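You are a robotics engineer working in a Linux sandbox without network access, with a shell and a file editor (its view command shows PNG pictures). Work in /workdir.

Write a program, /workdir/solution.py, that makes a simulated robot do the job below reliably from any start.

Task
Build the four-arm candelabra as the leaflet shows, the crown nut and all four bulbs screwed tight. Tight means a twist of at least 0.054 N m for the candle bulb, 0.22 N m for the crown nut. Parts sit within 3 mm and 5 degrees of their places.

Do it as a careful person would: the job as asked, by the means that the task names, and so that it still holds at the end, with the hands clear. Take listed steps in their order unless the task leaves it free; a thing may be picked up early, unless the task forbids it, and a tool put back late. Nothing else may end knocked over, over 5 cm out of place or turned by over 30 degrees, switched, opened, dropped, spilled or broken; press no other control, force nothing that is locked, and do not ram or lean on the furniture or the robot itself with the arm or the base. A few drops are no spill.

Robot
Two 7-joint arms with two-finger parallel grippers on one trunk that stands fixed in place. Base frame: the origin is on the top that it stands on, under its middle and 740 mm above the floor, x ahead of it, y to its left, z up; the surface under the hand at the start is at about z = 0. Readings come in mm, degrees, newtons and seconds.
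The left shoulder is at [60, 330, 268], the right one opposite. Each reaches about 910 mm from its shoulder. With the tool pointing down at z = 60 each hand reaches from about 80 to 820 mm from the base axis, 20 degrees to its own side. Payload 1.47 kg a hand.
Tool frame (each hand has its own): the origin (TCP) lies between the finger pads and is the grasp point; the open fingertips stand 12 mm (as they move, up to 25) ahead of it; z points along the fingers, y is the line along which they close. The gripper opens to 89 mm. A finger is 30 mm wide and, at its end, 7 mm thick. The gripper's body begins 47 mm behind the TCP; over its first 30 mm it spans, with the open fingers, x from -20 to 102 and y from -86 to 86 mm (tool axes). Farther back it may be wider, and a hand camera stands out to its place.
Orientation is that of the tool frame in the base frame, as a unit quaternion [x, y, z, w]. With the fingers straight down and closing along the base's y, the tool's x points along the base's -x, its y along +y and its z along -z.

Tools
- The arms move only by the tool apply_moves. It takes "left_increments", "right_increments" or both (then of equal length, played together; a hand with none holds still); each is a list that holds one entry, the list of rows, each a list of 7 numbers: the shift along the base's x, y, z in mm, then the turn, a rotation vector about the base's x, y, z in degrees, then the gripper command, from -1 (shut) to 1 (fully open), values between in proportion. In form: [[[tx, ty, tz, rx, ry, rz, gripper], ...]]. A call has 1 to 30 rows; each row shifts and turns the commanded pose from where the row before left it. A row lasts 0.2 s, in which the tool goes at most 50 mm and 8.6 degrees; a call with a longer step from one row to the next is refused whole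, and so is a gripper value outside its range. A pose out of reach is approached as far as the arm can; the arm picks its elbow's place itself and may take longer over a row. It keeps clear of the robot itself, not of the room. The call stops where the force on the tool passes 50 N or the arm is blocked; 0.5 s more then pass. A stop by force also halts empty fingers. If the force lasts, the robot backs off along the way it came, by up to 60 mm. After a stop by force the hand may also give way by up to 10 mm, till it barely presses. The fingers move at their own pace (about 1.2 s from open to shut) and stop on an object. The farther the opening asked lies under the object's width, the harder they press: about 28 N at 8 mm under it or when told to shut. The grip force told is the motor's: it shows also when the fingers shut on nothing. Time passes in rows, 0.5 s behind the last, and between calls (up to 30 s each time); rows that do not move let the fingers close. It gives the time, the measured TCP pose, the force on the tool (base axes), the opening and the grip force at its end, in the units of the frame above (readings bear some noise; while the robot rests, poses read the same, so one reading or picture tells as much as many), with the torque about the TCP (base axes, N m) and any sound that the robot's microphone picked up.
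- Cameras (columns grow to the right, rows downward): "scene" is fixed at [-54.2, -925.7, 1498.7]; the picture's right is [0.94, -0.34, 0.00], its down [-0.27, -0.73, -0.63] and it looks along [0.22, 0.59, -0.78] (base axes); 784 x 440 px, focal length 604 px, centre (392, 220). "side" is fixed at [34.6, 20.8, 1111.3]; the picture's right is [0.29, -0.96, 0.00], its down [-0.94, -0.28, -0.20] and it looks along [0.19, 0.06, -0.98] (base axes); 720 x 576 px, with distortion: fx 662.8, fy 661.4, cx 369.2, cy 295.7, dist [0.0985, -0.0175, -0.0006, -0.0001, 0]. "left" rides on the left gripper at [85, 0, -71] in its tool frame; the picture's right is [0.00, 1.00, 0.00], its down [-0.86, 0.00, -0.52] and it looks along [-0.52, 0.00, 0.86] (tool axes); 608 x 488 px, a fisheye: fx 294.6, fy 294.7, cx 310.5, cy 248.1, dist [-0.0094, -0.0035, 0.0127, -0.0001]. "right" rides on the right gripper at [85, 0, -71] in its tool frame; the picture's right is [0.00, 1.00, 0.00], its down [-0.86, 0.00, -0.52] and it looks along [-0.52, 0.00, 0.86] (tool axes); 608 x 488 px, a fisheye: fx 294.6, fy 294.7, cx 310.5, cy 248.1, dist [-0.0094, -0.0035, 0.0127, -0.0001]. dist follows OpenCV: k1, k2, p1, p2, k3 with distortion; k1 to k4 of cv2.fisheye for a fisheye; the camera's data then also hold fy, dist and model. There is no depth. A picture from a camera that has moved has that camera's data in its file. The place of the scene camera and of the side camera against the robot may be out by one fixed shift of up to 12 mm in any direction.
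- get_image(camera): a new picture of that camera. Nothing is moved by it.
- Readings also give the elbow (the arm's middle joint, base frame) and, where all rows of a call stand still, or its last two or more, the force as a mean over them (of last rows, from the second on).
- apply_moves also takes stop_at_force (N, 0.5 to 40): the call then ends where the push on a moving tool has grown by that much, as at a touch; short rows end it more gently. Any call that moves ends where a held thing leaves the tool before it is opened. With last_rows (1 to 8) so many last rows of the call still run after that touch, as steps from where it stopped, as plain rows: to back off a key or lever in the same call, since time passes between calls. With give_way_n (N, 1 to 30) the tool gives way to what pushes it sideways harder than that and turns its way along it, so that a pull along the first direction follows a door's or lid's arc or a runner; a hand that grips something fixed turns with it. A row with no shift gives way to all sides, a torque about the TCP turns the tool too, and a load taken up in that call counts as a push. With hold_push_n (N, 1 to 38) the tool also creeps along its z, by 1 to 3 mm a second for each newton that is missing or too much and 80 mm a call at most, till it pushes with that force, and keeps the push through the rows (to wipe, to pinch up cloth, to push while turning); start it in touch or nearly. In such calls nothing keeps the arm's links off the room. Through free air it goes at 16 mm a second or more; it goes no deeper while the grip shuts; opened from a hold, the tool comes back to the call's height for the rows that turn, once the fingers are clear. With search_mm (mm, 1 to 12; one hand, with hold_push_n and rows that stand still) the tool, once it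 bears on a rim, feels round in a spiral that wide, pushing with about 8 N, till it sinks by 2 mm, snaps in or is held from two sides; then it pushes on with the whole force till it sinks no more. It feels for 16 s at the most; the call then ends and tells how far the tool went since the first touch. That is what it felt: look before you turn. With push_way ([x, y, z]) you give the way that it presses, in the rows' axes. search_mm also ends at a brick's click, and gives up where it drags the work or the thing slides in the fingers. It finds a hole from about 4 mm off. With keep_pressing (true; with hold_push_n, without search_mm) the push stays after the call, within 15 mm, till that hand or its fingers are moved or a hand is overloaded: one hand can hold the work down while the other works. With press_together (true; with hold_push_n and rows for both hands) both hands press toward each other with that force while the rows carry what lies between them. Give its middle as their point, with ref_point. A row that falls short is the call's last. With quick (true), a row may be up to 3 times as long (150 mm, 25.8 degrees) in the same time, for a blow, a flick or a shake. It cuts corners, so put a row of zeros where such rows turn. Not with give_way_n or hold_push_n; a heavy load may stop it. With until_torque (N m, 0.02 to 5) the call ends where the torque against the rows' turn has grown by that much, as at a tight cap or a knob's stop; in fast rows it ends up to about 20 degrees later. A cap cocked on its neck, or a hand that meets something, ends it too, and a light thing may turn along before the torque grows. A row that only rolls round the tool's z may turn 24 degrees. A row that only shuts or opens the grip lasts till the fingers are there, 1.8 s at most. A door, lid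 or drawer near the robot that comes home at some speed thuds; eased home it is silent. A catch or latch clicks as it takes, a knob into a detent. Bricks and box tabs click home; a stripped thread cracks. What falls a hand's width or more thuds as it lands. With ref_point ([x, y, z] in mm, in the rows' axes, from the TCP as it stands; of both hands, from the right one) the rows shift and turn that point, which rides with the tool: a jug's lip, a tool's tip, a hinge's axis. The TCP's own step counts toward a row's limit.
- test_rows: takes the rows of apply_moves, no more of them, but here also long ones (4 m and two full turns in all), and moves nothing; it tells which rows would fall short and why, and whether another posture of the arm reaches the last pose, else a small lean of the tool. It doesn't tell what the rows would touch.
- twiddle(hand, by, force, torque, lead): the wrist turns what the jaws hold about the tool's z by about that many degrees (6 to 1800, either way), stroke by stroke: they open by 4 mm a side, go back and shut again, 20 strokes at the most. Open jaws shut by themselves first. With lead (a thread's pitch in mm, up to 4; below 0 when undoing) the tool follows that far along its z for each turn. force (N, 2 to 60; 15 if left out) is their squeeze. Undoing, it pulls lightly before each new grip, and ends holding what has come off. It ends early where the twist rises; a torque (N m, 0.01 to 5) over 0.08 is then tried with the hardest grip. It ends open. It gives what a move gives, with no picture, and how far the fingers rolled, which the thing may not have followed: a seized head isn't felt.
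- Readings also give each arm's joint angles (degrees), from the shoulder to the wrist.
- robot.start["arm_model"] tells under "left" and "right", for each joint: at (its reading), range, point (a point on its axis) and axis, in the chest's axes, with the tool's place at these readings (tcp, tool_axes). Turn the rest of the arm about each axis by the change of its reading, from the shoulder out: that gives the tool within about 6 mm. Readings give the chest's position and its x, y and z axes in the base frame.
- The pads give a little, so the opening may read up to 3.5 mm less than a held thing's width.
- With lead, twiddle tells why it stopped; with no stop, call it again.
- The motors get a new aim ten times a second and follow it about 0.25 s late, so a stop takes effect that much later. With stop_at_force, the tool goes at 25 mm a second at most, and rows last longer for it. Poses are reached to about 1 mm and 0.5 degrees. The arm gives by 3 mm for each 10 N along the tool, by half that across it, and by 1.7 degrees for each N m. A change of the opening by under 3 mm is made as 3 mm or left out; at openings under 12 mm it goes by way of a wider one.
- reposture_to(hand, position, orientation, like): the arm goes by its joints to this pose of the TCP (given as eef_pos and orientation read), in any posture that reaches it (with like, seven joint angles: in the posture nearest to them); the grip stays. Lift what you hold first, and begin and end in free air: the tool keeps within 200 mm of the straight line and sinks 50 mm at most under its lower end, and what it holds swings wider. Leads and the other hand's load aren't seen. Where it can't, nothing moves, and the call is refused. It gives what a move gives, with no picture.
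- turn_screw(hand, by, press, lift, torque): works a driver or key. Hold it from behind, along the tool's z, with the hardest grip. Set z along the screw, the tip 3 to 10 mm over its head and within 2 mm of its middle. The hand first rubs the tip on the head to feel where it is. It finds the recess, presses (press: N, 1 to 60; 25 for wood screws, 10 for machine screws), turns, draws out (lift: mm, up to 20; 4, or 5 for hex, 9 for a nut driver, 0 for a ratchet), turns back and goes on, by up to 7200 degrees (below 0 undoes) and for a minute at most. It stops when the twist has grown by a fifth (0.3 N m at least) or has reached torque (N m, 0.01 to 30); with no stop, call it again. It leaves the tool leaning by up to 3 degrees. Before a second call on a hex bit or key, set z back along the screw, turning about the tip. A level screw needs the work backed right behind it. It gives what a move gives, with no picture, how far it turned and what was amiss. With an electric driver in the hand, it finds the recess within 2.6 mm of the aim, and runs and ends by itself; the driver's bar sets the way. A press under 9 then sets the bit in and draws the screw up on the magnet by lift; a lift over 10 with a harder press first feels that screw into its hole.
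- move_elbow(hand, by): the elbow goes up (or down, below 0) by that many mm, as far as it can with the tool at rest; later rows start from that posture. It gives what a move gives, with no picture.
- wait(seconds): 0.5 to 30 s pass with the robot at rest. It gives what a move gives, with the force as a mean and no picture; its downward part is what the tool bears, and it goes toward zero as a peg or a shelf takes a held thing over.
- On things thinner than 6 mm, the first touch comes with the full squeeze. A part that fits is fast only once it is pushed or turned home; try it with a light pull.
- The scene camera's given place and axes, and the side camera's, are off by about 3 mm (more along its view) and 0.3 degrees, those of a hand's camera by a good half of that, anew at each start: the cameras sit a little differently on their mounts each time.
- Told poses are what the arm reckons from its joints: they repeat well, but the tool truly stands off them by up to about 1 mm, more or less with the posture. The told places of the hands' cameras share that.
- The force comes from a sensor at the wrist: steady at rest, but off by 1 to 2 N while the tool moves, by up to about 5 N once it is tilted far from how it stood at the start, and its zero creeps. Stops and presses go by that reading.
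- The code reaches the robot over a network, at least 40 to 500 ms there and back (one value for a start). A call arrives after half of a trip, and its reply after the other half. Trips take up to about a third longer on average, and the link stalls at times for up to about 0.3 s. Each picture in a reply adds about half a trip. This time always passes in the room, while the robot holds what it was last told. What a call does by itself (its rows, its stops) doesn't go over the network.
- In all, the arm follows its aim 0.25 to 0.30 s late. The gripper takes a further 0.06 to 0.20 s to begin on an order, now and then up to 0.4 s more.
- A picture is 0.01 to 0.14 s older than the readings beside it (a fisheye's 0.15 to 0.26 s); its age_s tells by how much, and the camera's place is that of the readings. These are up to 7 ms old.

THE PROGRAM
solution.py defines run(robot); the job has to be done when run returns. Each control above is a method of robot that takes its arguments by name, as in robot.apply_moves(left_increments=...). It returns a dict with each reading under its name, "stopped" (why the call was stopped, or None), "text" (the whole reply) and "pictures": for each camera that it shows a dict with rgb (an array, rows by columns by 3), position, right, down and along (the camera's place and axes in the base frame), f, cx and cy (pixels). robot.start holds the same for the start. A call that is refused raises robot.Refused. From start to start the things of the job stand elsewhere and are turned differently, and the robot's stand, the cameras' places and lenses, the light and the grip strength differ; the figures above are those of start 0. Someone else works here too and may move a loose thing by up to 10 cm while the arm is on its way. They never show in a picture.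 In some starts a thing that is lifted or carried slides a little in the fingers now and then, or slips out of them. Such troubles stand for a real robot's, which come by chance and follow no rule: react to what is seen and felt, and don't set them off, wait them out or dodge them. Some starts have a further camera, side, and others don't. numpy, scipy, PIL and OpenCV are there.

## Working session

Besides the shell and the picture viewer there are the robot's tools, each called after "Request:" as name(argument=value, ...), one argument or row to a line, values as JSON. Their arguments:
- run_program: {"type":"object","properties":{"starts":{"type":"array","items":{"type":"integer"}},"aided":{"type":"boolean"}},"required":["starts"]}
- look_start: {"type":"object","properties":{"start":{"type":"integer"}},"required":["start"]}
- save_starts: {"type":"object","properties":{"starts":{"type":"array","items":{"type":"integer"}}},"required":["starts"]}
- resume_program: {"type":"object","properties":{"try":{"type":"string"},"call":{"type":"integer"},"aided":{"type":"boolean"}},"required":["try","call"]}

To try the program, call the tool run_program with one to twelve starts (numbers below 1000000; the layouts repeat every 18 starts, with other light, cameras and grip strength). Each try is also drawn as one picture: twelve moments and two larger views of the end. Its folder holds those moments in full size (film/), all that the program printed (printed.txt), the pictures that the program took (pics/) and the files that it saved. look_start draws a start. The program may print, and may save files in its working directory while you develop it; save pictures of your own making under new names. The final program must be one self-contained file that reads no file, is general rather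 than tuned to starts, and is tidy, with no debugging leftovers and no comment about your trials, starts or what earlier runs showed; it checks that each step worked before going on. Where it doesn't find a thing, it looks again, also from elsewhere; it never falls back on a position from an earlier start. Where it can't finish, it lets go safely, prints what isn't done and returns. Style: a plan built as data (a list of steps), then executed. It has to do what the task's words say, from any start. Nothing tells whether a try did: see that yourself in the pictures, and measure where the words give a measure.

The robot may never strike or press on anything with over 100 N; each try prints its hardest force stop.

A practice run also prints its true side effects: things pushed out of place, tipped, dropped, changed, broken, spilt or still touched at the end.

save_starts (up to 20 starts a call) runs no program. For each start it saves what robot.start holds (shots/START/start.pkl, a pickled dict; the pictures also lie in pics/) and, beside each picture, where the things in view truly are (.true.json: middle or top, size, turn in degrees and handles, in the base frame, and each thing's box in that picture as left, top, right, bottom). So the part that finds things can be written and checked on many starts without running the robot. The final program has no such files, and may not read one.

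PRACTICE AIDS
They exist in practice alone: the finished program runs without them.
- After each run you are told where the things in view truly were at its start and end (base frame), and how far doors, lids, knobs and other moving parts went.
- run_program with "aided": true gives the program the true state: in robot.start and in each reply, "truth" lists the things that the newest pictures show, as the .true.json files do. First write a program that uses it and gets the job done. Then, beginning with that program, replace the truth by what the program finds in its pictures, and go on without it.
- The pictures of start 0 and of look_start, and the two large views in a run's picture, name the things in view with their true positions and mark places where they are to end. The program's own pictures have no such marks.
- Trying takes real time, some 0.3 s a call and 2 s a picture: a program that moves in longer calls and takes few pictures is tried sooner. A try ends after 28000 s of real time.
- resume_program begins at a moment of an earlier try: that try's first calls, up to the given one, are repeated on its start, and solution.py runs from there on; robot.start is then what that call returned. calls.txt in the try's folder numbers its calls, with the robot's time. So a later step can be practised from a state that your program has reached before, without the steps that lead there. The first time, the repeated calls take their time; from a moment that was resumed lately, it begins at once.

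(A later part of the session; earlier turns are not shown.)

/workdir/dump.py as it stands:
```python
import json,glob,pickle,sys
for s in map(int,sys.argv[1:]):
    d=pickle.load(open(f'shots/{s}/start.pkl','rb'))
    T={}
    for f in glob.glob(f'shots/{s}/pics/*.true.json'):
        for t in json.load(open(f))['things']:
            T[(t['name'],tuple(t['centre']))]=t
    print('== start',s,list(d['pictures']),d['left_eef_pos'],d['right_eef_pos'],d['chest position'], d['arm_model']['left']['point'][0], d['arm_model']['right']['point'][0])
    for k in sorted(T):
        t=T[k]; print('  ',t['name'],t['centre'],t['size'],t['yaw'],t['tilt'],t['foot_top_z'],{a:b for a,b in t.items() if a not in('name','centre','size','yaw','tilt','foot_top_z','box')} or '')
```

View /workdir/v/side0.png

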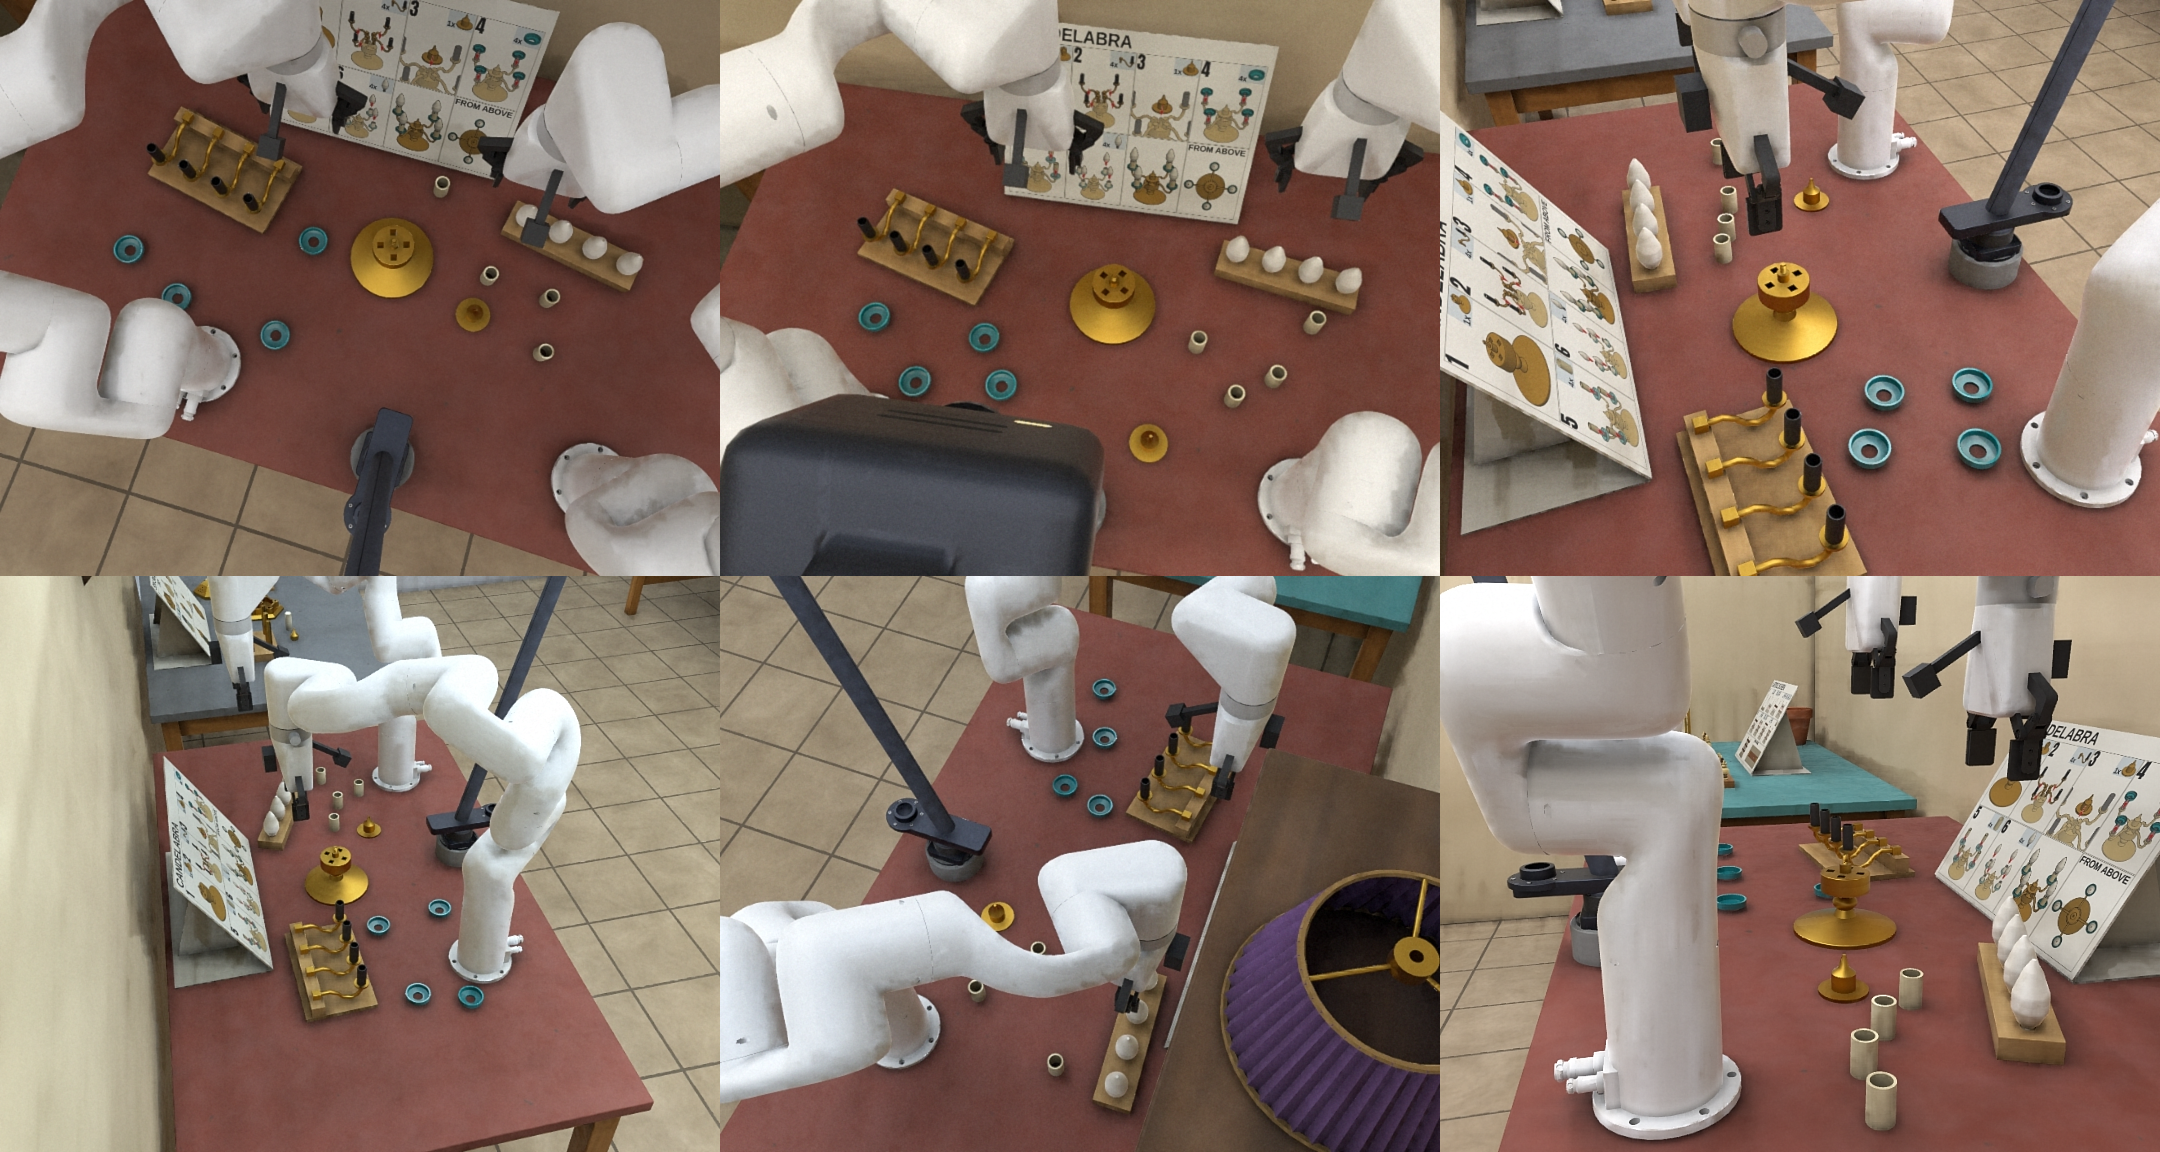

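View /workdir/v/side1.png

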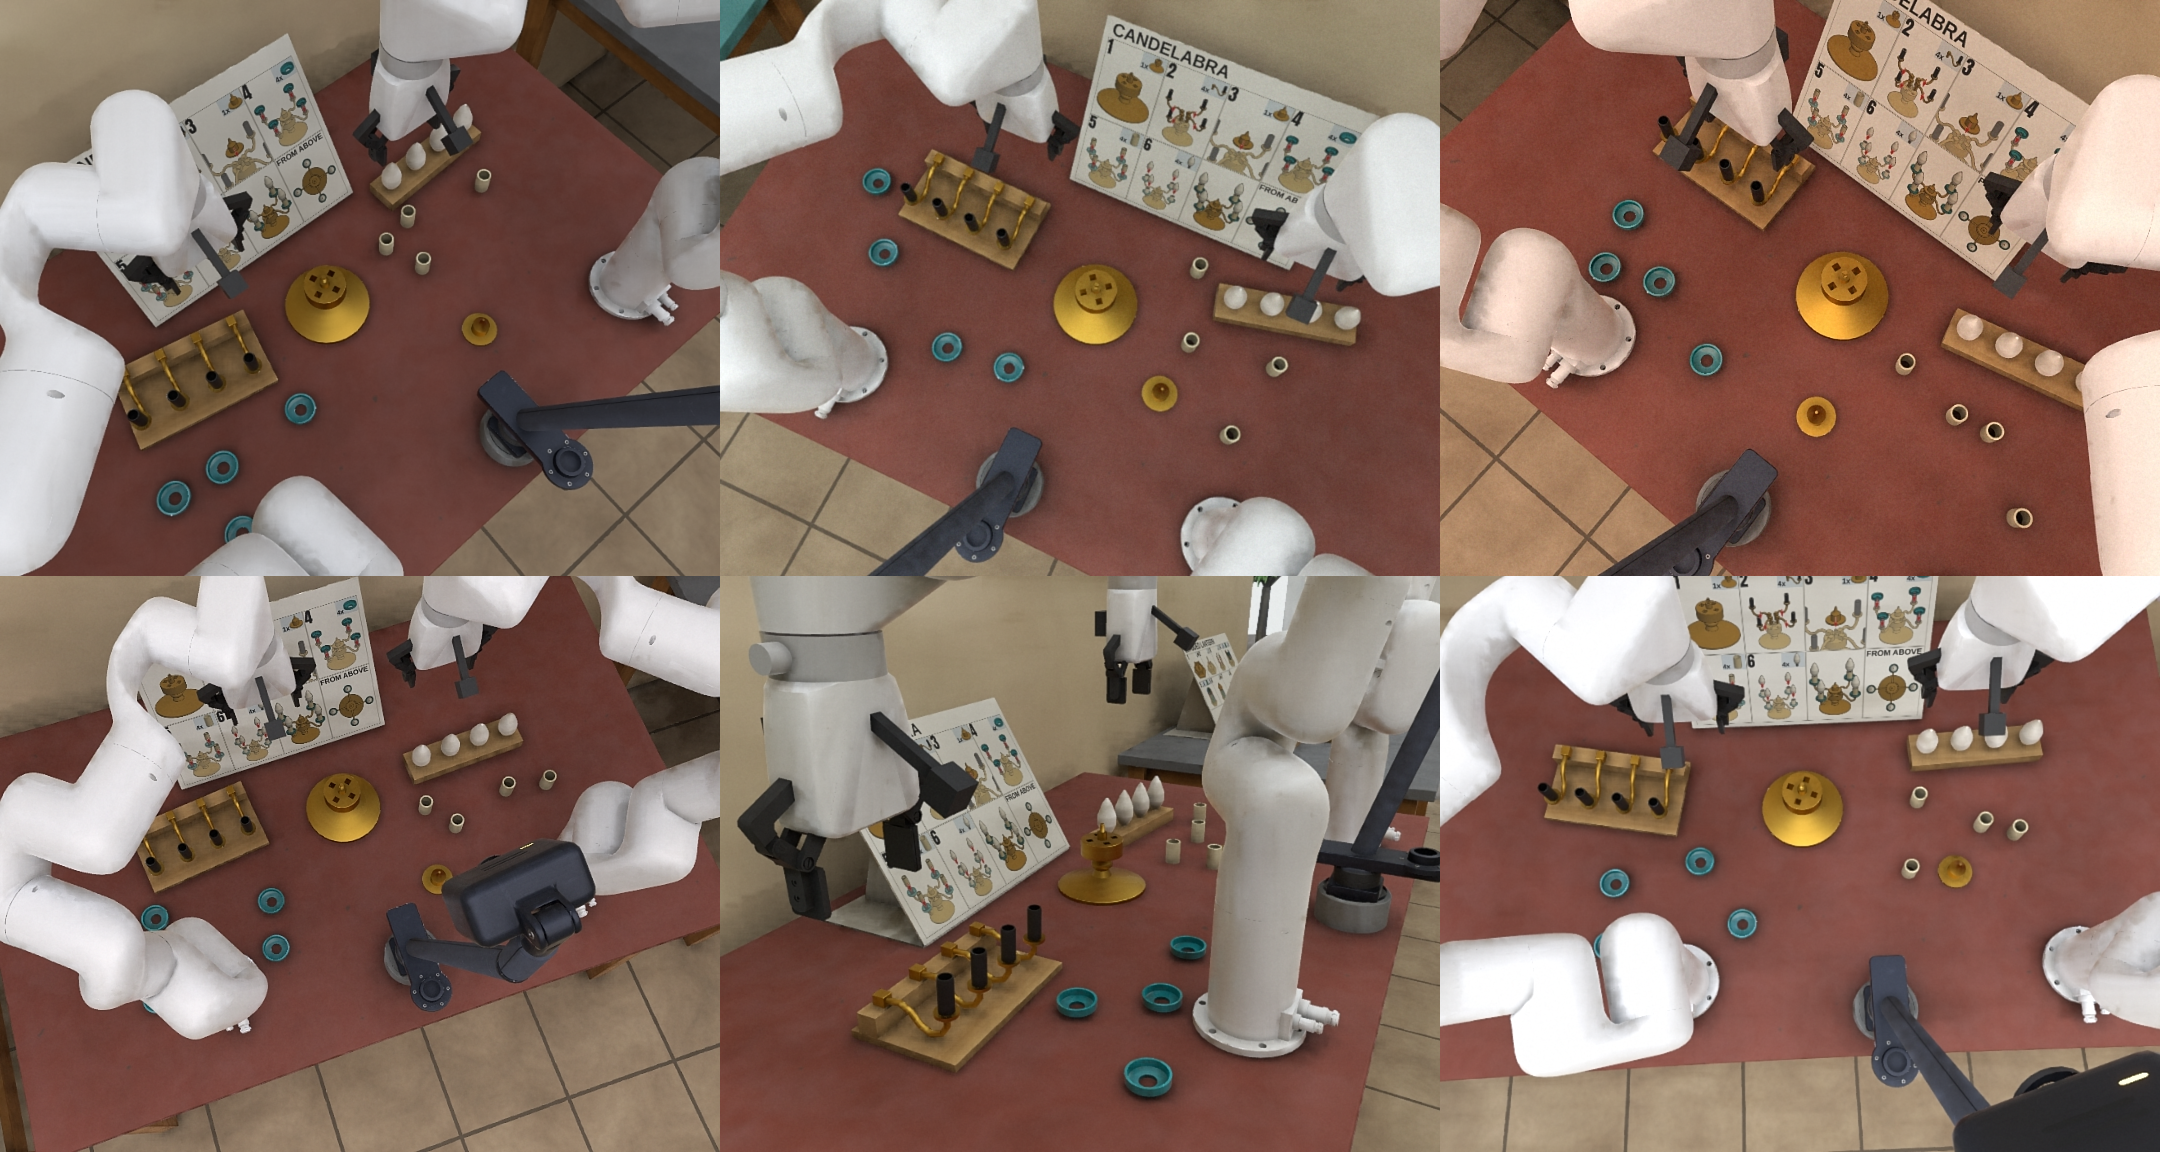

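```bash
cd /workdir; python3 dump.py 6 7 8 9 10 11 12 13 14 15 16 17 | grep -v "^   candelabra arm" | awk '{printf "%s ", ($1=="=="? "\n" $0 "\n" : $2" "$3" "$4" "$5" "$6)}' | sed 's/\.0//g'; echo; python3 dump.py $(seq 0 17) | grep -E "arm|stand" | awk '{print $2,$3,$4,$9}' | sed 's/\.0//g' | paste - - - - -
```

```text
== start 6 ['scene', 'right', 'left', 'side'] [399.6, 234, 287.3] [381.1, -89, 292.5] [-0.1, 0.1, 267.8] [60, 330, 0] [60, -330, 0]
 stand [357, 87, 55] [144, bulb [459, -141, 51] [35, bulb [463, -201, 51] [35, bulb [467, -261, 51] [35, sleeve [307, -84, 19] [26, sleeve [364, -278, 19] [26, sleeve [376, -59, 19] [26, sleeve [394, -125, 19] [26, drip cup [146, 408, 7] drip cup [239, 233, 7] drip cup [242, 377, 7] drip cup [251, 456, 7] 
== start 7 ['scene', 'right', 'left', 'side'] [432.2, 165.7, 275.5] [390.3, -248.9, 332.2] [0.1, 0.1, 268.1] [60, 330, 0] [60, -330, 0]
 stand [325, 3, 55] [144, bulb [417, -207, 51] [35, bulb [431, -265, 51] [35, bulb [445, -324, 51] [35, sleeve [211, -283, 19] [26, sleeve [324, -170, 19] [26, sleeve [346, -313, 19] [26, sleeve [453, -134, 19] [26, drip cup [151, 195, 7] drip cup [162, 87, 7] drip cup [254, 374, 7] drip cup [368, 451, 7] 
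== start 8 ['scene', 'right', 'left', 'side'] [330.3, 209.7, 363.6] [449.4, -110.8, 287] [0, 0, 268.2] [60, 330, 0] [60, -330, 0]
 stand [343, 72, 55] [144, bulb [405, -112, 51] [35, bulb [417, -170, 51] [35, bulb [430, -229, 51] [35, sleeve [232, -316, 19] [26, sleeve [296, -171, 19] [26, sleeve [306, -224, 19] [26, sleeve [311, -69, 19] [26, drip cup [135, 169, 7] drip cup [151, 388, 7] drip cup [184, 307, 7] drip cup [239, 420, 7] 
== start 9 ['scene', 'right', 'left', 'side'] [372.7, 120.3, 362.8] [358.6, -156.5, 342.5] [-0.1, 0, 268] [60, 330, 0] [60, -330, 0]
 stand [322, 23, 55] [144, bulb [354, -146, 51] [35, bulb [356, -206, 51] [35, bulb [359, -266, 51] [35, sleeve [214, -168, 19] [26, sleeve [240, -366, 19] [26, sleeve [253, -288, 19] [26, sleeve [268, -126, 19] [26, drip cup [76, 451, 7] drip cup [96, 227, 7] drip cup [184, 210, 7] drip cup [222, 419, 7] 
== start 10 ['scene', 'right', 'left', 'side'] [296, 653.2, 263.9] [388.1, -53.1, 297] [0.1, -0.1, 268] [60, 330, 0] [60, -330, 0]
 stand [376, 67, 55] [144, bulb [433, -222, 51] [35, bulb [442, -162, 51] [35, bulb [450, -103, 51] [35, sleeve [239, -96, 19] [26, sleeve [307, -207, 19] [26, sleeve [312, -88, 19] [26, sleeve [339, -308, 19] [26, drip cup [122, 478, 7] drip cup [162, 339, 7] drip cup [176, 210, 7] drip cup [248, 395, 7] 
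== start 11 ['scene', 'right', 'left', 'side'] [375.2, 271.5, 297.4] [378.2, -99.7, 337.9] [-0, 0.1, 267.9] [60, 330, 0] [60, -330, 0]
 stand [358, 116, 55] [144, bulb [452, -105, 51] [35, bulb [454, -165, 51] [35, bulb [456, -225, 51] [35, sleeve [233, -62, 19] [26, sleeve [294, -251, 19] [26, sleeve [311, -195, 19] [26, sleeve [362, -88, 19] [26, drip cup [126, 446, 7] drip cup [152, 227, 7] drip cup [232, 441, 7] drip cup [265, 297, 7] 
== start 12 ['scene', 'right', 'left', 'side'] [447.5, 118.2, 276.8] [383.3, -259.5, 321.9] [-0, -0, 268] [60, 330, 0] [60, -330, 0]
 stand [307, -8, 55] [144, bulb [440, -295, 51] [35, bulb [440, -235, 51] [35, bulb [440, -175, 51] [35, sleeve [264, -188, 19] [26, sleeve [292, -375, 19] [26, sleeve [301, -267, 19] [26, sleeve [347, -322, 19] [26, drip cup [143, 203, 7] drip cup [197, 340, 7] drip cup [226, 177, 7] drip cup [234, 456, 7] 
== start 13 ['scene', 'right', 'left', 'side'] [364.2, 145.2, 334.7] [352.9, -169.9, 354.7] [0, -0, 267.8] [60, 330, 0] [60, -330, 0]
 stand [255, 23, 55] [144, bulb [387, -151, 51] [35, bulb [393, -211, 51] [35, bulb [398, -271, 51] [35, sleeve [179, -146, 19] [26, sleeve [192, -340, 19] [26, sleeve [265, -173, 19] [26, sleeve [291, -275, 19] [26, drip cup [113, 209, 7] drip cup [175, 383, 7] drip cup [188, 193, 7] drip cup [199, 462, 7] 
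== start 14 ['scene', 'right', 'left', 'side'] [440.2, 501.4, 339.7] [462.6, 2.7, 360.6] [-0.1, -0.1, 268] [60, 330, 0] [60, -330, 0]
 stand [379, 181, 55] [144, bulb [253, -97, 51] [35, bulb [282, -44, 51] [35, bulb [311, 8, 51] [35, sleeve [78, -83, 19] [26, sleeve [103, 53, 19] [26, sleeve [187, 11, 19] [26, sleeve [242, 96, 19] [26, drip cup [376, 439, 7] drip cup [428, 336, 7] drip cup [440, 478, 7] drip cup [502, 594, 7] 
== start 15 ['scene', 'right', 'left', 'side'] [374.5, 271.8, 346] [384.7, -74.2, 350.7] [-0.1, -0.1, 268.1] [60, 330, 0] [60, -330, 0]
 stand [363, 103, 55] [144, bulb [432, -177, 51] [35, bulb [445, -118, 51] [35, bulb [457, -60, 51] [35, sleeve [226, -255, 19] [26, sleeve [264, -113, 19] [26, sleeve [304, -301, 19] [26, sleeve [337, -134, 19] [26, drip cup [128, 165, 7] drip cup [172, 453, 7] drip cup [202, 345, 7] drip cup [248, 443, 7] 
== start 16 ['scene', 'right', 'left', 'side'] [361.5, 151.6, 340.9] [371.1, -125.6, 302.1] [0.1, -0.2, 268.1] [60, 330, 0] [60, -330, 0]
 stand [290, 8, 55] [144, bulb [359, -305, 51] [35, bulb [364, -245, 51] [35, bulb [370, -185, 51] [35, sleeve [223, -230, 19] [26, sleeve [225, -279, 19] [26, sleeve [225, -174, 19] [26, sleeve [274, -143, 19] [26, drip cup [116, 450, 7] drip cup [119, 179, 7] drip cup [197, 260, 7] drip cup [200, 380, 7] 
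== start 17 ['scene', 'right', 'left', 'side'] [365.1, 140.2, 322.1] [363.5, -145.7, 309.4] [-0, -0, 268.1] [60, 330, 0] [60, -330, 0]
 stand [315, 22, 55] [144, bulb [415, -273, 51] [35, bulb [428, -215, 51] [35, bulb [442, -156, 51] [35, sleeve [220, -325, 19] [26, sleeve [273, -299, 19] [26, sleeve [319, -100, 19] [26, sleeve [327, -300, 19] [26, drip cup [146, 209, 7] drip cup [162, 409, 7] drip cup [247, 170, 7] drip cup [257, 256, 7] 
arm [373, 318, 169	arm [385, 377, 169	arm [396, 435, 169	arm [408, 494, 169	stand [327, 80, -72
arm [365, 218, 163	arm [382, 275, 163	arm [399, 333, 163	arm [417, 390, 163	stand [334, -14, -31
arm [405, 363, -178	arm [408, 303, -178	arm [410, 244, -178	arm [413, 184, -178	stand [313, 23, -74
arm [358, 375, -179	arm [359, 316, -179	arm [361, 256, -179	arm [362, 196, -179	stand [297, 37, -38
arm [330, 218, 172	arm [339, 278, 172	arm [347, 337, 172	arm [355, 397, 172	stand [259, 12, -21
arm [398, 414, -175	arm [404, 354, -175	arm [409, 295, -175	arm [415, 235, -175	stand [309, 9, -30
arm [370, 244, 169	arm [381, 303, 169	arm [393, 361, 169	arm [404, 420, 169	stand [357, 87, -67
arm [387, 180, 178	arm [390, 240, 178	arm [392, 300, 178	arm [394, 360, 178	stand [325, 3, -52
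arm [414, 443, -179	arm [416, 383, -179	arm [417, 323, -179	arm [418, 263, -179	stand [343, 72, -19
arm [339, 391, -173	arm [346, 332, -173	arm [353, 272, -173	arm [360, 213, -173	stand [322, 23, -49
arm [372, 528, -179	arm [373, 408, -179	arm [373, 468, -179	arm [374, 348, -179	stand [376, 67, -43
arm [385, 352, 170	arm [396, 411, 170	arm [407, 470, 170	arm [418, 529, 170	stand [358, 116, -23
arm [366, 369, -177	arm [368, 309, -178	arm [371, 249, -178	arm [374, 189, -178	stand [307, -8, -55
arm [326, 395, -179	arm [327, 335, -179	arm [328, 215, -179	arm [328, 275, -179	stand [255, 23, -34
arm [578, 326, 132	arm [623, 366, 132	arm [667, 406, 132	arm [712, 446, 132	stand [379, 181, -115
arm [372, 253, 172	arm [380, 312, 172	arm [389, 372, 172	arm [398, 431, 172	stand [363, 103, -60
arm [323, 452, -170	arm [333, 393, -170	arm [343, 334, -170	arm [354, 275, -170	stand [290, 8, -23
arm [412, 369, -175	arm [416, 309, -175	arm [421, 250, -175	arm [426, 190, -175	stand [315, 22, -76
```

View /workdir/v/side2.png

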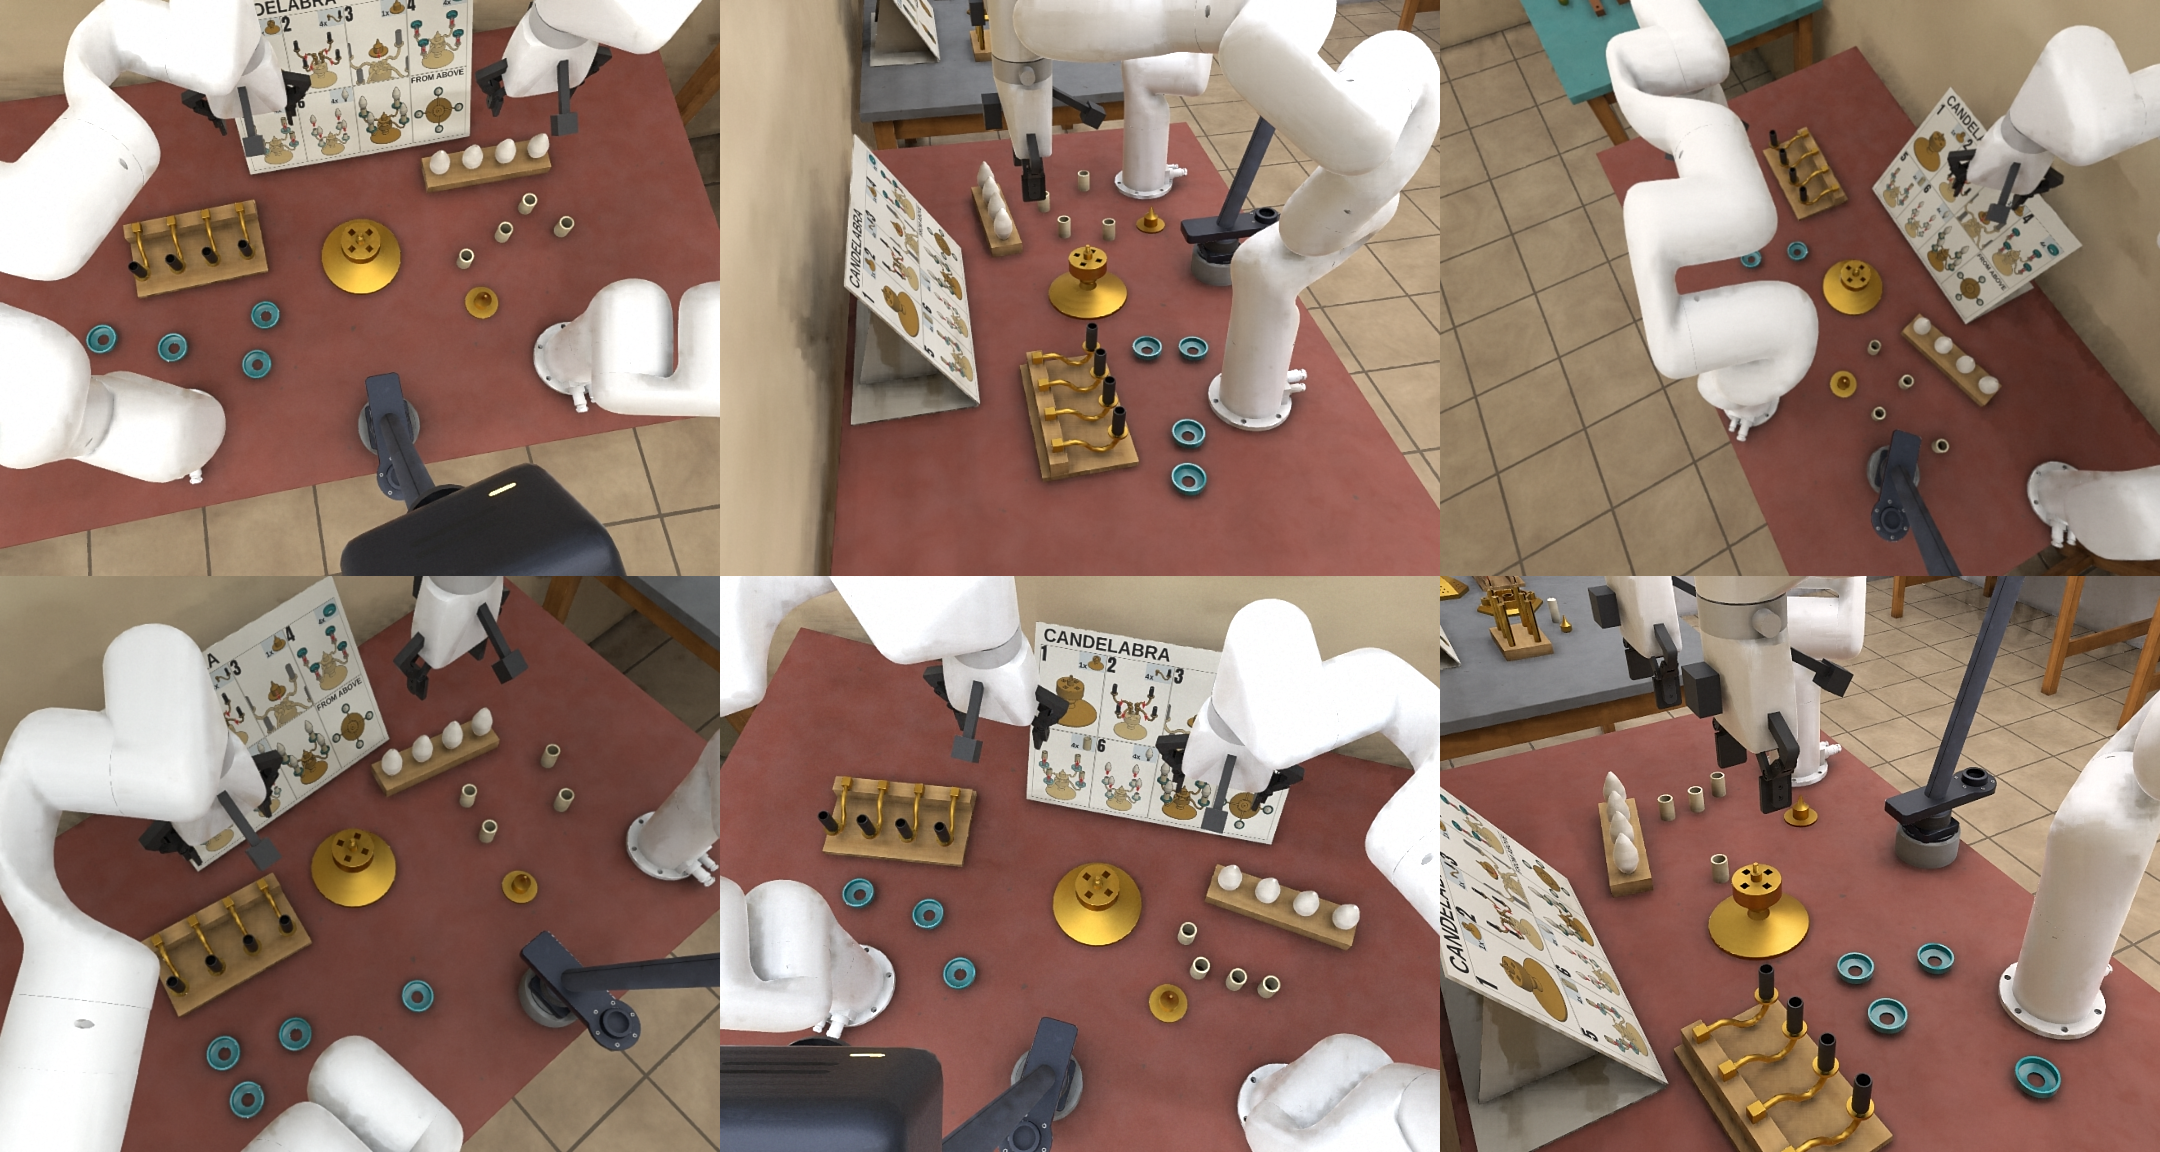

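Request:
look_start(
  start=14,
)

```text
time: 0.0
left_eef_pos: [440.2, 501.4, 339.7]
left_orientation: [0.0, 1.0, 0.0, 0.0]
left_wrist_force: [0.0, 0.0, 0.0]
left_moment: [0.0, 0.0, 0.0]
left_width: 88.8
left_grasp_force: 0.0
left_joint angles: [-77.3, -18.0, 44.9, 111.0, 12.7, 82.1, 144.4]
left_elbow: [84.1, 268.1, 558.0]
right_eef_pos: [462.6, 2.7, 360.6]
right_orientation: [0.0, 1.0, 0.0, 0.0]
right_wrist_force: [0.0, 0.0, 0.0]
right_moment: [0.0, 0.0, 0.0]
right_width: 88.8
right_grasp_force: 0.1
right_joint angles: [28.4, 9.7, 12.7, 83.6, -2.1, 86.9, -139.0]
right_elbow: [142.0, -272.0, 548.0]
chest position: [-0.1, -0.1, 268.0]
chest axes: [[1.0, -0.0002, 0.0], [0.0002, 1.0, 0.0], [0.0, 0.0, 1.0]]
pictures: runs/002_start14/pics/000_scene.png, runs/002_start14/pics/000_right.png, runs/002_start14/pics/000_left.png, runs/002_start14/pics/000_side.png
```

```bash
mkdir -p /workdir/dev && cd /workdir && cat > dev/base.py <<'E'
import numpy as np, cv2, time, pickle
from scipy.spatial.transform import Rotation as Rot

DOWN = Rot.from_quat([0, 1, 0, 0])
def rz(d): return Rot.from_euler('z', d, degrees=True)
def pose(yaw=0, pitch=0, roll=0):
    # pitch>0: fingers lean toward +x (at yaw 0)
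    return rz(yaw) * Rot.from_euler('y', -pitch, degrees=True) * Rot.from_euler('x', roll, degrees=True) * DOWN
CAM = np.array([85., 0, -71])
LOOK = np.array([-0.518, 0, 0.855])

class Bot:
    def __init__(s, robot):
        s.r = robot; s.last = robot.start
        s.grip = {h: s.last[h + '_width'] / 44.5 - 1 for h in ('left', 'right')}
        s.grip = {h: min(1, g) for h, g in s.grip.items()}
    def p(s, h): return np.array(s.last[h + '_eef_pos'], float)
    def R(s, h): return Rot.from_quat(s.last[h + '_orientation'])
    def show(s, h, tag=''):
        l = s.last
        e = (s.R(h) * DOWN.inv()).as_euler('ZYX', degrees=True)
        print(tag, h, 't', l['time'], 'p', l[h + '_eef_pos'], 'ypr', e.round(1), 'F', l[h + '_wrist_force'], 'M', l[h + '_moment'], 'w', l[h + '_width'], 'gf', l[h + '_grasp_force'], 'q', l[h + '_joint angles'], 'stop', l['stopped'], flush=True)
    def rows(s, h, rows, **k):
        s.last = s.r.apply_moves(**{h + '_increments': [[[float(x) for x in r] for r in rows]]}, **k)
        s.grip[h] = rows[-1][6]
        return s.last
    def go(s, h, p=None, R=None, g=None, step=40, astep=8, rest=0, **k):
        p0, R0 = s.p(h), s.R(h)
        p = p0 if p is None else np.array(p, float); R = R0 if R is None else R
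        g = s.grip[h] if g is None else g
        d = p - p0; w = (R * R0.inv()).as_rotvec(degrees=True)
        n = int(max(1, np.ceil(np.linalg.norm(d) / step), np.ceil(np.linalg.norm(w) / astep)))
        rows = [list(d / n) + list(w / n) + [g]] * n + [[0] * 6 + [g]] * rest
        while rows:
            s.rows(h, rows[:30], **k); rows = rows[30:]
            if s.last['stopped']: break
        return s.last
    def pic(s, cam):
        s.last = s.r.get_image(camera=cam); return s.last['pictures'][cam]
    def view(s, h, target, dist, yaw=0, pitch=0):
        R = pose(yaw, pitch)
        s.go(h, np.array(target) - R.apply(LOOK) * dist - R.apply(CAM), R, rest=2)
        s.show(h, 'view')
        return s.pic(h)
E
cat dev/base.py > solution.py; cat >> solution.py <<'E'

def run(robot):
    b = Bot(robot)
    print([k for k in dir(robot) if not k.startswith('_')])
    b.go('right', [330, -300, 330])
    print(b.last.keys()); print(b.last['text']); print(list(b.last['pictures']))
    # leaflet
    for y in (250, 120, 0):
        b.view('left', [600, y, 130], 260, yaw=-10, pitch=15)
    print(b.last.keys()); print(b.last['text'])
    b.go('left', [330, 150, 300], pose())
    # stand
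    b.view('left', [327, 80, 95], 190, 0, 0)
    b.view('left', [327, 80, 95], 150, 0, -25)
    b.view('left', [327, 80, 70], 190, -70, 20)
    b.go('left', [330, 200, 280], pose())
    b.view('left', [373, 318, 54], 210, 0, 0)
    b.view('left', [373, 318, 54], 210, 79, 0)
    b.view('left', [373, 318, 54], 200, 79, 20)
    b.go('left', [330, 250, 250], pose())
    b.view('left', [315, 218, 7], 190, 0, 0)
    b.go('left', [330, 350, 330], pose())
    b.view('right', [448, -119, 51], 210, 0, 0)
    b.view('right', [340, -88, 19], 170, 0, 0)
    b.view('right', [265, -80, 19], 170, 0, 0)
    b.view('right', [265, -80, 19], 170, 70, 20)
E
```

```text
(no output)
```

Request:
run_program(
  starts=[0],
  aided=true,
)

```text
start 0: the program crashed; ended at 4 s after 3 calls; force stops 0; side effects: none; picture: runs/003_start0/film.png
truly, at the start (base frame, mm): candelabra stand middle [327.0, 80.0, 55.0], turned -72.0 degrees; candelabra arm middle [408.0, 494.0, 54.0], turned 169.0 degrees; enamel drip cup middle [209.0, 514.0, 7.0], turned -101.0 degrees; candle sleeve middle [470.0, 32.0, 19.0], turned -80.0 degrees; candelabra arm middle [396.0, 435.0, 54.0], turned 169.0 degrees; enamel drip cup middle [153.0, 408.0, 7.0], turned -115.0 degrees; candle sleeve middle [340.0, -88.0, 19.0], turned -114.0 degrees; candelabra arm middle [385.0, 377.0, 54.0], turned 169.0 degrees; enamel drip cup middle [140.0, 229.0, 7.0], turned -115.0 degrees; candle sleeve middle [331.0, -194.0, 19.0], turned -91.0 degrees; candelabra arm middle [373.0, 318.0, 54.0], turned 169.0 degrees; enamel drip cup middle [315.0, 218.0, 7.0], turned -85.0 degrees; candle sleeve middle [239.0, -206.0, 19.0], turned -80.0 degrees; candle bulb middle [448.0, -119.0, 51.0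], turned 79.0 degrees; candle bulb middle [437.0, -178.0, 51.0], turned 79.0 degrees; candle bulb middle [426.0, -237.0, 51.0], turned 79.0 degrees
truly, at the end (base frame, mm): candelabra stand middle [327.0, 80.0, 55.0], turned -72.0 degrees; candelabra arm middle [408.0, 494.0, 54.0], turned 169.0 degrees; enamel drip cup middle [209.0, 514.0, 7.0], turned -101.0 degrees; candle sleeve middle [470.0, 32.0, 19.0], turned -80.0 degrees; candelabra arm middle [396.0, 435.0, 54.0], turned 169.0 degrees; enamel drip cup middle [153.0, 408.0, 7.0], turned -115.0 degrees; candle sleeve middle [340.0, -88.0, 19.0], turned -114.0 degrees; candelabra arm middle [385.0, 377.0, 54.0], turned 169.0 degrees; enamel drip cup middle [140.0, 229.0, 7.0], turned -115.0 degrees; candle sleeve middle [331.0, -194.0, 19.0], turned -91.0 degrees; candelabra arm middle [373.0, 318.0, 54.0], turned 169.0 degrees; enamel drip cup middle [315.0, 218.0, 7.0], turned -85.0 degrees; candle sleeve middle [239.0, -206.0, 19.0], turned -80.0 degrees; candle bulb middle [448.0, -119.0, 51.0], turned 79.0 degrees; candle bulb middle [437.0, -178.0, 51.0], turned 79.0 degrees; candle bulb middle [426.0, -237.0, 51.0], turned 79.0 degrees
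['Refused', 'start']
dict_keys(['stopped', 'text', 'time', 'left_eef_pos', 'left_orientation', 'left_wrist_force', 'left_moment', 'left_width', 'left_grasp_force', 'left_joint angles', 'left_elbow', 'right_eef_pos', 'right_orientation', 'right_wrist_force', 'right_moment', 'right_width', 'right_grasp_force', 'right_joint angles', 'right_elbow', "right joints allow a turn about the tool's z of", 'chest position', 'chest axes', 'truth', 'pictures'])
time: 2.0
left_eef_pos: [400.8, 231.7, 318.6]
left_orientation: [-0.001, 1.0, 0.0, 0.001]
left_wrist_force: [0.2, 0.1, -0.1]
left_moment: [-0.02, 0.03, 0.0]
left_width: 88.8
left_grasp_force: 0.0
left_joint angles: [82.4, -41.7, -47.0, 123.7, -29.2, 87.8, -135.1]
left_elbow: [76.1, 502.1, 511.1]
right_eef_pos: [330.0, -300.3, 329.4]
right_orientation: [0.002, 1.0, 0.002, 0.001]
right_wrist_force: [0.2, -0.1, -0.2]
right_moment: [0.02, 0.02, 0.0]
right_width: 88.8
right_grasp_force: 0.0
right_joint angles: [34.1, -43.9, -18.4, 134.7, -12.4, 87.7, -158.7]
right_elbow: [-69.0, -436.9, 513.9]
right joints allow a turn about the tool's z of: [360.0, -100.0]
chest position: [0.0, -0.0, 267.9]
chest axes: [[1.0, -0.0001, 0.0], [0.0001, 1.0, 0.0], [0.0, 0.0, 1.0]]
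[]
view left t 3.9 p [513.9, 265.5, 263.9] ypr [-10. -15.   0.] F [-0.5, 0.4, 0.3] M [-0.06, -0.07, -0.01] w 88.8 gf 0.0 q [86.6, -41.3, -64.4, 127.2, -45.8, 63.9, -148.2] stop None
Traceback (most recent call last):
  File "solution.py", line 53, in run
    b.view('left', [600, y, 130], 260, yaw=-10, pitch=15)
    ~~~~~~^^^^^^^^^^^^^^^^^^^^^^^^^^^^^^^^^^^^^^^^^^^^^^^
  File "solution.py", line 42, in view
    s.go(h, np.array(target) - R.apply(LOOK) * dist - R.apply(CAM), R, rest=2)
    ~~~~^^^^^^^^^^^^^^^^^^^^^^^^^^^^^^^^^^^^^^^^^^^^^^^^^^^^^^^^^^^^^^^^^^^^^^
  File "solution.py", line 28, in go
    p0, R0 = s.p(h), s.R(h)
             ~~~^^^
  File "solution.py", line 17, in p
    def p(s, h): return np.array(s.last[h + '_eef_pos'], float)
                                 ~~~~~~^^^^^^^^^^^^^^^^
KeyError: 'left_eef_pos'
```

```bash
cd /workdir && sed -i "s/s.last = s.r.get_image(camera=cam); return s.last\['pictures'\]\[cam\]/s.img = s.r.get_image(camera=cam); return s.img['pictures'][cam]/" dev/base.py solution.py && sed -i "s/    print(b.last.keys()); print(b.last\['text'\])$/    print(b.img.keys()); print(b.img['text']); print(len(b.img['truth']), b.img['truth'][:2])/" solution.py
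```

```text
(no output)
```

Request:
run_program(
  starts=[0],
  aided=true,
)

```text
start 0: the program ran to its end; ended at 45 s after 33 calls; force stops 0; side effects: none; picture: runs/004_start0/film.png
truly, at the start (base frame, mm): candelabra stand middle [327.0, 80.0, 55.0], turned -72.0 degrees; candelabra arm middle [408.0, 494.0, 54.0], turned 169.0 degrees; enamel drip cup middle [209.0, 514.0, 7.0], turned -101.0 degrees; candle sleeve middle [470.0, 32.0, 19.0], turned -80.0 degrees; candelabra arm middle [396.0, 435.0, 54.0], turned 169.0 degrees; enamel drip cup middle [153.0, 408.0, 7.0], turned -115.0 degrees; candle sleeve middle [340.0, -88.0, 19.0], turned -114.0 degrees; candelabra arm middle [385.0, 377.0, 54.0], turned 169.0 degrees; enamel drip cup middle [140.0, 229.0, 7.0], turned -115.0 degrees; candle sleeve middle [331.0, -194.0, 19.0], turned -91.0 degrees; candelabra arm middle [373.0, 318.0, 54.0], turned 169.0 degrees; enamel drip cup middle [315.0, 218.0, 7.0], turned -85.0 degrees; candle sleeve middle [239.0, -206.0, 19.0], turned -80.0 degrees; candle bulb middle [448.0, -119.0, 51.0], turned 79.0 degrees; candle bulb middle [437.0, -178.0, 51.0], turned 79.0 degrees; candle bulb middle [426.0, -237.0, 51.0], turned 79.0 degrees
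truly, at the end (base frame, mm): candelabra stand middle [327.0, 80.0, 55.0], turned -72.0 degrees; candelabra arm middle [408.0, 494.0, 54.0], turned 169.0 degrees; enamel drip cup middle [209.0, 514.0, 7.0], turned -101.0 degrees; candle sleeve middle [470.0, 32.0, 19.0], turned -80.0 degrees; candelabra arm middle [396.0, 435.0, 54.0], turned 169.0 degrees; enamel drip cup middle [153.0, 408.0, 7.0], turned -115.0 degrees; candle sleeve middle [340.0, -88.0, 19.0], turned -114.0 degrees; candelabra arm middle [385.0, 377.0, 54.0], turned 169.0 degrees; enamel drip cup middle [140.0, 229.0, 7.0], turned -115.0 degrees; candle sleeve middle [331.0, -194.0, 19.0], turned -91.0 degrees; candelabra arm middle [373.0, 318.0, 54.0], turned 169.0 degrees; enamel drip cup middle [315.0, 218.0, 7.0], turned -85.0 degrees; candle sleeve middle [239.0, -206.0, 19.0], turned -80.0 degrees; candle bulb middle [448.0, -119.0, 51.0], turned 79.0 degrees; candle bulb middle [437.0, -178.0, 51.0], turned 79.0 degrees; candle bulb middle [426.0, -237.0, 51.0], turned 79.0 degrees
 t 8.0 p [513.7, 15.1, 263.5] ypr [-10.1 -14.9   0. ] F [-0.1, 0.9, -0.2] M [-0.14, -0.02, -0.04] w 88.8 gf 0.0 q [146.1, -20.2, -100.5, 107.8, -32.9, 59.2, -132.4] stop None
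dict_keys(['stopped', 'text', 'taken', 'truth', 'pictures'])
taken
16 [{'name': 'candelabra stand', 'centre': [327.0, 80.0, 55.0], 'size': [144.0, 144.0, 110.0], 'yaw': -72.0, 'tilt': 0, 'foot_top_z': [0.0, 110.0]}, {'name': 'candelabra arm', 'centre': [408.0, 494.0, 54.0], 'size': [109.0, 28.0, 84.0], 'yaw': 169.0, 'tilt': 2, 'foot_top_z': [10.0, 99.0]}]
view left t 12.1 p [313.0, 79.7, 186.1] ypr [-0.1  0.5  0.2] F [-0.3, 0.9, 0.3] M [-0.14, -0.04, 0.0] w 88.8 gf 0.0 q [102.8, -32.4, -53.3, 141.7, -28.7, 62.7, -111.6] stop None
view left t 14.2 p [358.2, 80.2, 144.1] ypr [ 0.2 25.   0.2] F [-0.2, 0.7, 0.1] M [-0.11, -0.03, 0.04] w 88.8 gf 0.0 q [140.4, -27.3, -101.6, 122.0, -10.9, 72.3, -132.7] stop None
view left t 17.8 p [311.7, 120.3, 152.3] ypr [-70.  -20.1  -0.2] F [-0.3, 0.1, 0.1] M [-0.01, -0.03, 0.01] w 88.8 gf 0.0 q [91.3, -63.0, -63.0, 162.0, -58.2, 52.0, -174.7] stop None
view left t 22.8 p [349.1, 317.9, 161.8] ypr [-0.2  0.1 -0.1] F [-0.3, 0.4, -0.1] M [-0.07, -0.04, -0.01] w 88.8 gf 0.0 q [64.9, -58.0, -56.1, 153.6, -46.8, 74.7, -137.9] stop None
view left t 26.1 p [368.0, 295.0, 162.8] ypr [79.1 -0.2  0.4] F [-0.6, 0.5, -0.2] M [-0.1, -0.09, -0.01] w 88.8 gf 0.1 q [56.5, -39.1, -47.4, 151.8, -32.0, 61.6, -67.8] stop None
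view left t 28.0 p [363.2, 267.3, 141.6] ypr [ 78.9 -19.8  -0.2] F [-0.2, 0.8, 0.0] M [-0.12, -0.03, -0.02] w 88.8 gf 0.2 q [59.2, -25.4, -34.5, 152.4, -38.3, 61.4, -50.5] stop None
view left t 33.0 p [301.1, 218.7, 97.9] ypr [-0.1  0.2  0.1] F [-0.2, 0.2, 0.3] M [-0.03, -0.03, 0.0] w 88.8 gf 0.0 q [76.6, -46.8, -57.6, 163.8, -47.2, 56.9, -120.0] stop None
view right t 37.8 p [423.2, -119.7, 159.9] ypr [-0.2  0.   0.1] F [0.1, -0.3, -0.1] M [0.04, 0.01, 0.01] w 88.8 gf 0.1 q [44.7, -4.5, -14.5, 133.8, -1.4, 50.5, -148.7] stop None
view right t 39.7 p [337.4, -87.6, 93.2] ypr [ 0.1  0.  -0.3] F [0.5, -0.6, 0.0] M [0.09, 0.07, 0.0] w 88.8 gf 0.1 q [49.0, -5.7, -7.9, 148.2, -1.6, 37.7, -137.7] stop None
view right t 41.4 p [262.0, -80.7, 93.0] ypr [-0.  -0.1  0.2] F [0.1, -0.1, 0.1] M [0.02, 0.02, 0.01] w 88.8 gf 0.1 q [52.8, -15.1, -2.0, 157.7, -0.7, 37.2, -128.6] stop None
view right t 44.7 p [254.8, -106.2, 88.4] ypr [ 70.2 -20.    0. ] F [0.2, -0.5, -0.3] M [0.09, 0.02, 0.03] w 88.8 gf 0.0 q [79.4, -37.2, -53.6, 174.4, -50.6, 20.8, -175.5] stop None
```

```bash
cd /workdir; ls runs/004_start0 runs/004_start0/pics runs/004_start0/film; cat runs/004_start0/calls.txt | head -10
cat > dev/mont.py <<'E'
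import sys,cv2,numpy as np
# usage: mont.py out cols scale [rot] files...
out=sys.argv[1];cols=int(sys.argv[2]);sc=float(sys.argv[3]);fs=sys.argv[4:]
rot=False
if fs[0]=='rot': rot=True;fs=fs[1:]
ims=[]
for f in fs:
    im=cv2.imread(f)
    if rot: im=im[::-1,::-1].copy()
    im=cv2.resize(im,None,fx=sc,fy=sc,interpolation=cv2.INTER_CUBIC if sc>=1 else cv2.INTER_AREA)
    cv2.putText(im,f.split('/')[-1],(5,15),0,0.5,(0,255,0),1);ims.append(im)
h=max(i.shape[0] for i in ims);w=max(i.shape[1] for i in ims)
R=(len(ims)+cols-1)//cols
M=np.zeros((R*h,cols*w,3),np.uint8)
for k,i in enumerate(ims): M[k//cols*h:k//cols*h+i.shape[0],k%cols*w:k%cols*w+i.shape[1]]=i
cv2.imwrite(out,M)
E
P=$(ls runs/004_start0/pics/*.png | grep -v 000_); echo $P; python3 dev/mont.py v/a.png 2 1.7 rot $(echo $P | cut -d' ' -f1-3)
```

```text
runs/004_start0:
calls.txt
film
film.png
pics
printed.txt
solution.py

runs/004_start0/film:
00_0s.png
01_6s.png
02_12s.png
03_12s.png
04_18s.png
05_23s.png
06_28s.png
07_33s.png
08_40s.png
09_40s.png
10_45s.png
11_45s.png

runs/004_start0/pics:
000_left.json
000_left.png
000_right.json
000_right.png
000_scene.json
000_scene.png
000_side.json
000_side.png
003_left.json
003_left.png
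006_left.json
006_left.png
008_left.json
008_left.png
012_left.json
012_left.png
014_left.json
014_left.png
017_left.json
017_left.png
021_left.json
021_left.png
023_left.json
023_left.png
026_left.json
026_left.png
029_left.json
029_left.png
033_right.json
033_right.png
036_right.json
036_right.png
038_right.json
038_right.png
041_right.json
041_right.png
1 2.0 s apply_moves
2 3.9 s apply_moves
3 4.1 s get_image
4 6.0 s apply_moves
5 6.2 s get_image
6 8.0 s apply_moves
7 8.1 s get_image
8 10.1 s apply_moves
9 12.1 s apply_moves
10 12.3 s get_image
runs/004_start0/pics/003_left.png runs/004_start0/pics/006_left.png runs/004_start0/pics/008_left.png runs/004_start0/pics/012_left.png runs/004_start0/pics/014_left.png runs/004_start0/pics/017_left.png runs/004_start0/pics/021_left.png runs/004_start0/pics/023_left.png runs/004_start0/pics/026_left.png runs/004_start0/pics/029_left.png runs/004_start0/pics/033_right.png runs/004_start0/pics/036_right.png runs/004_start0/pics/038_right.png runs/004_start0/pics/041_right.png
```

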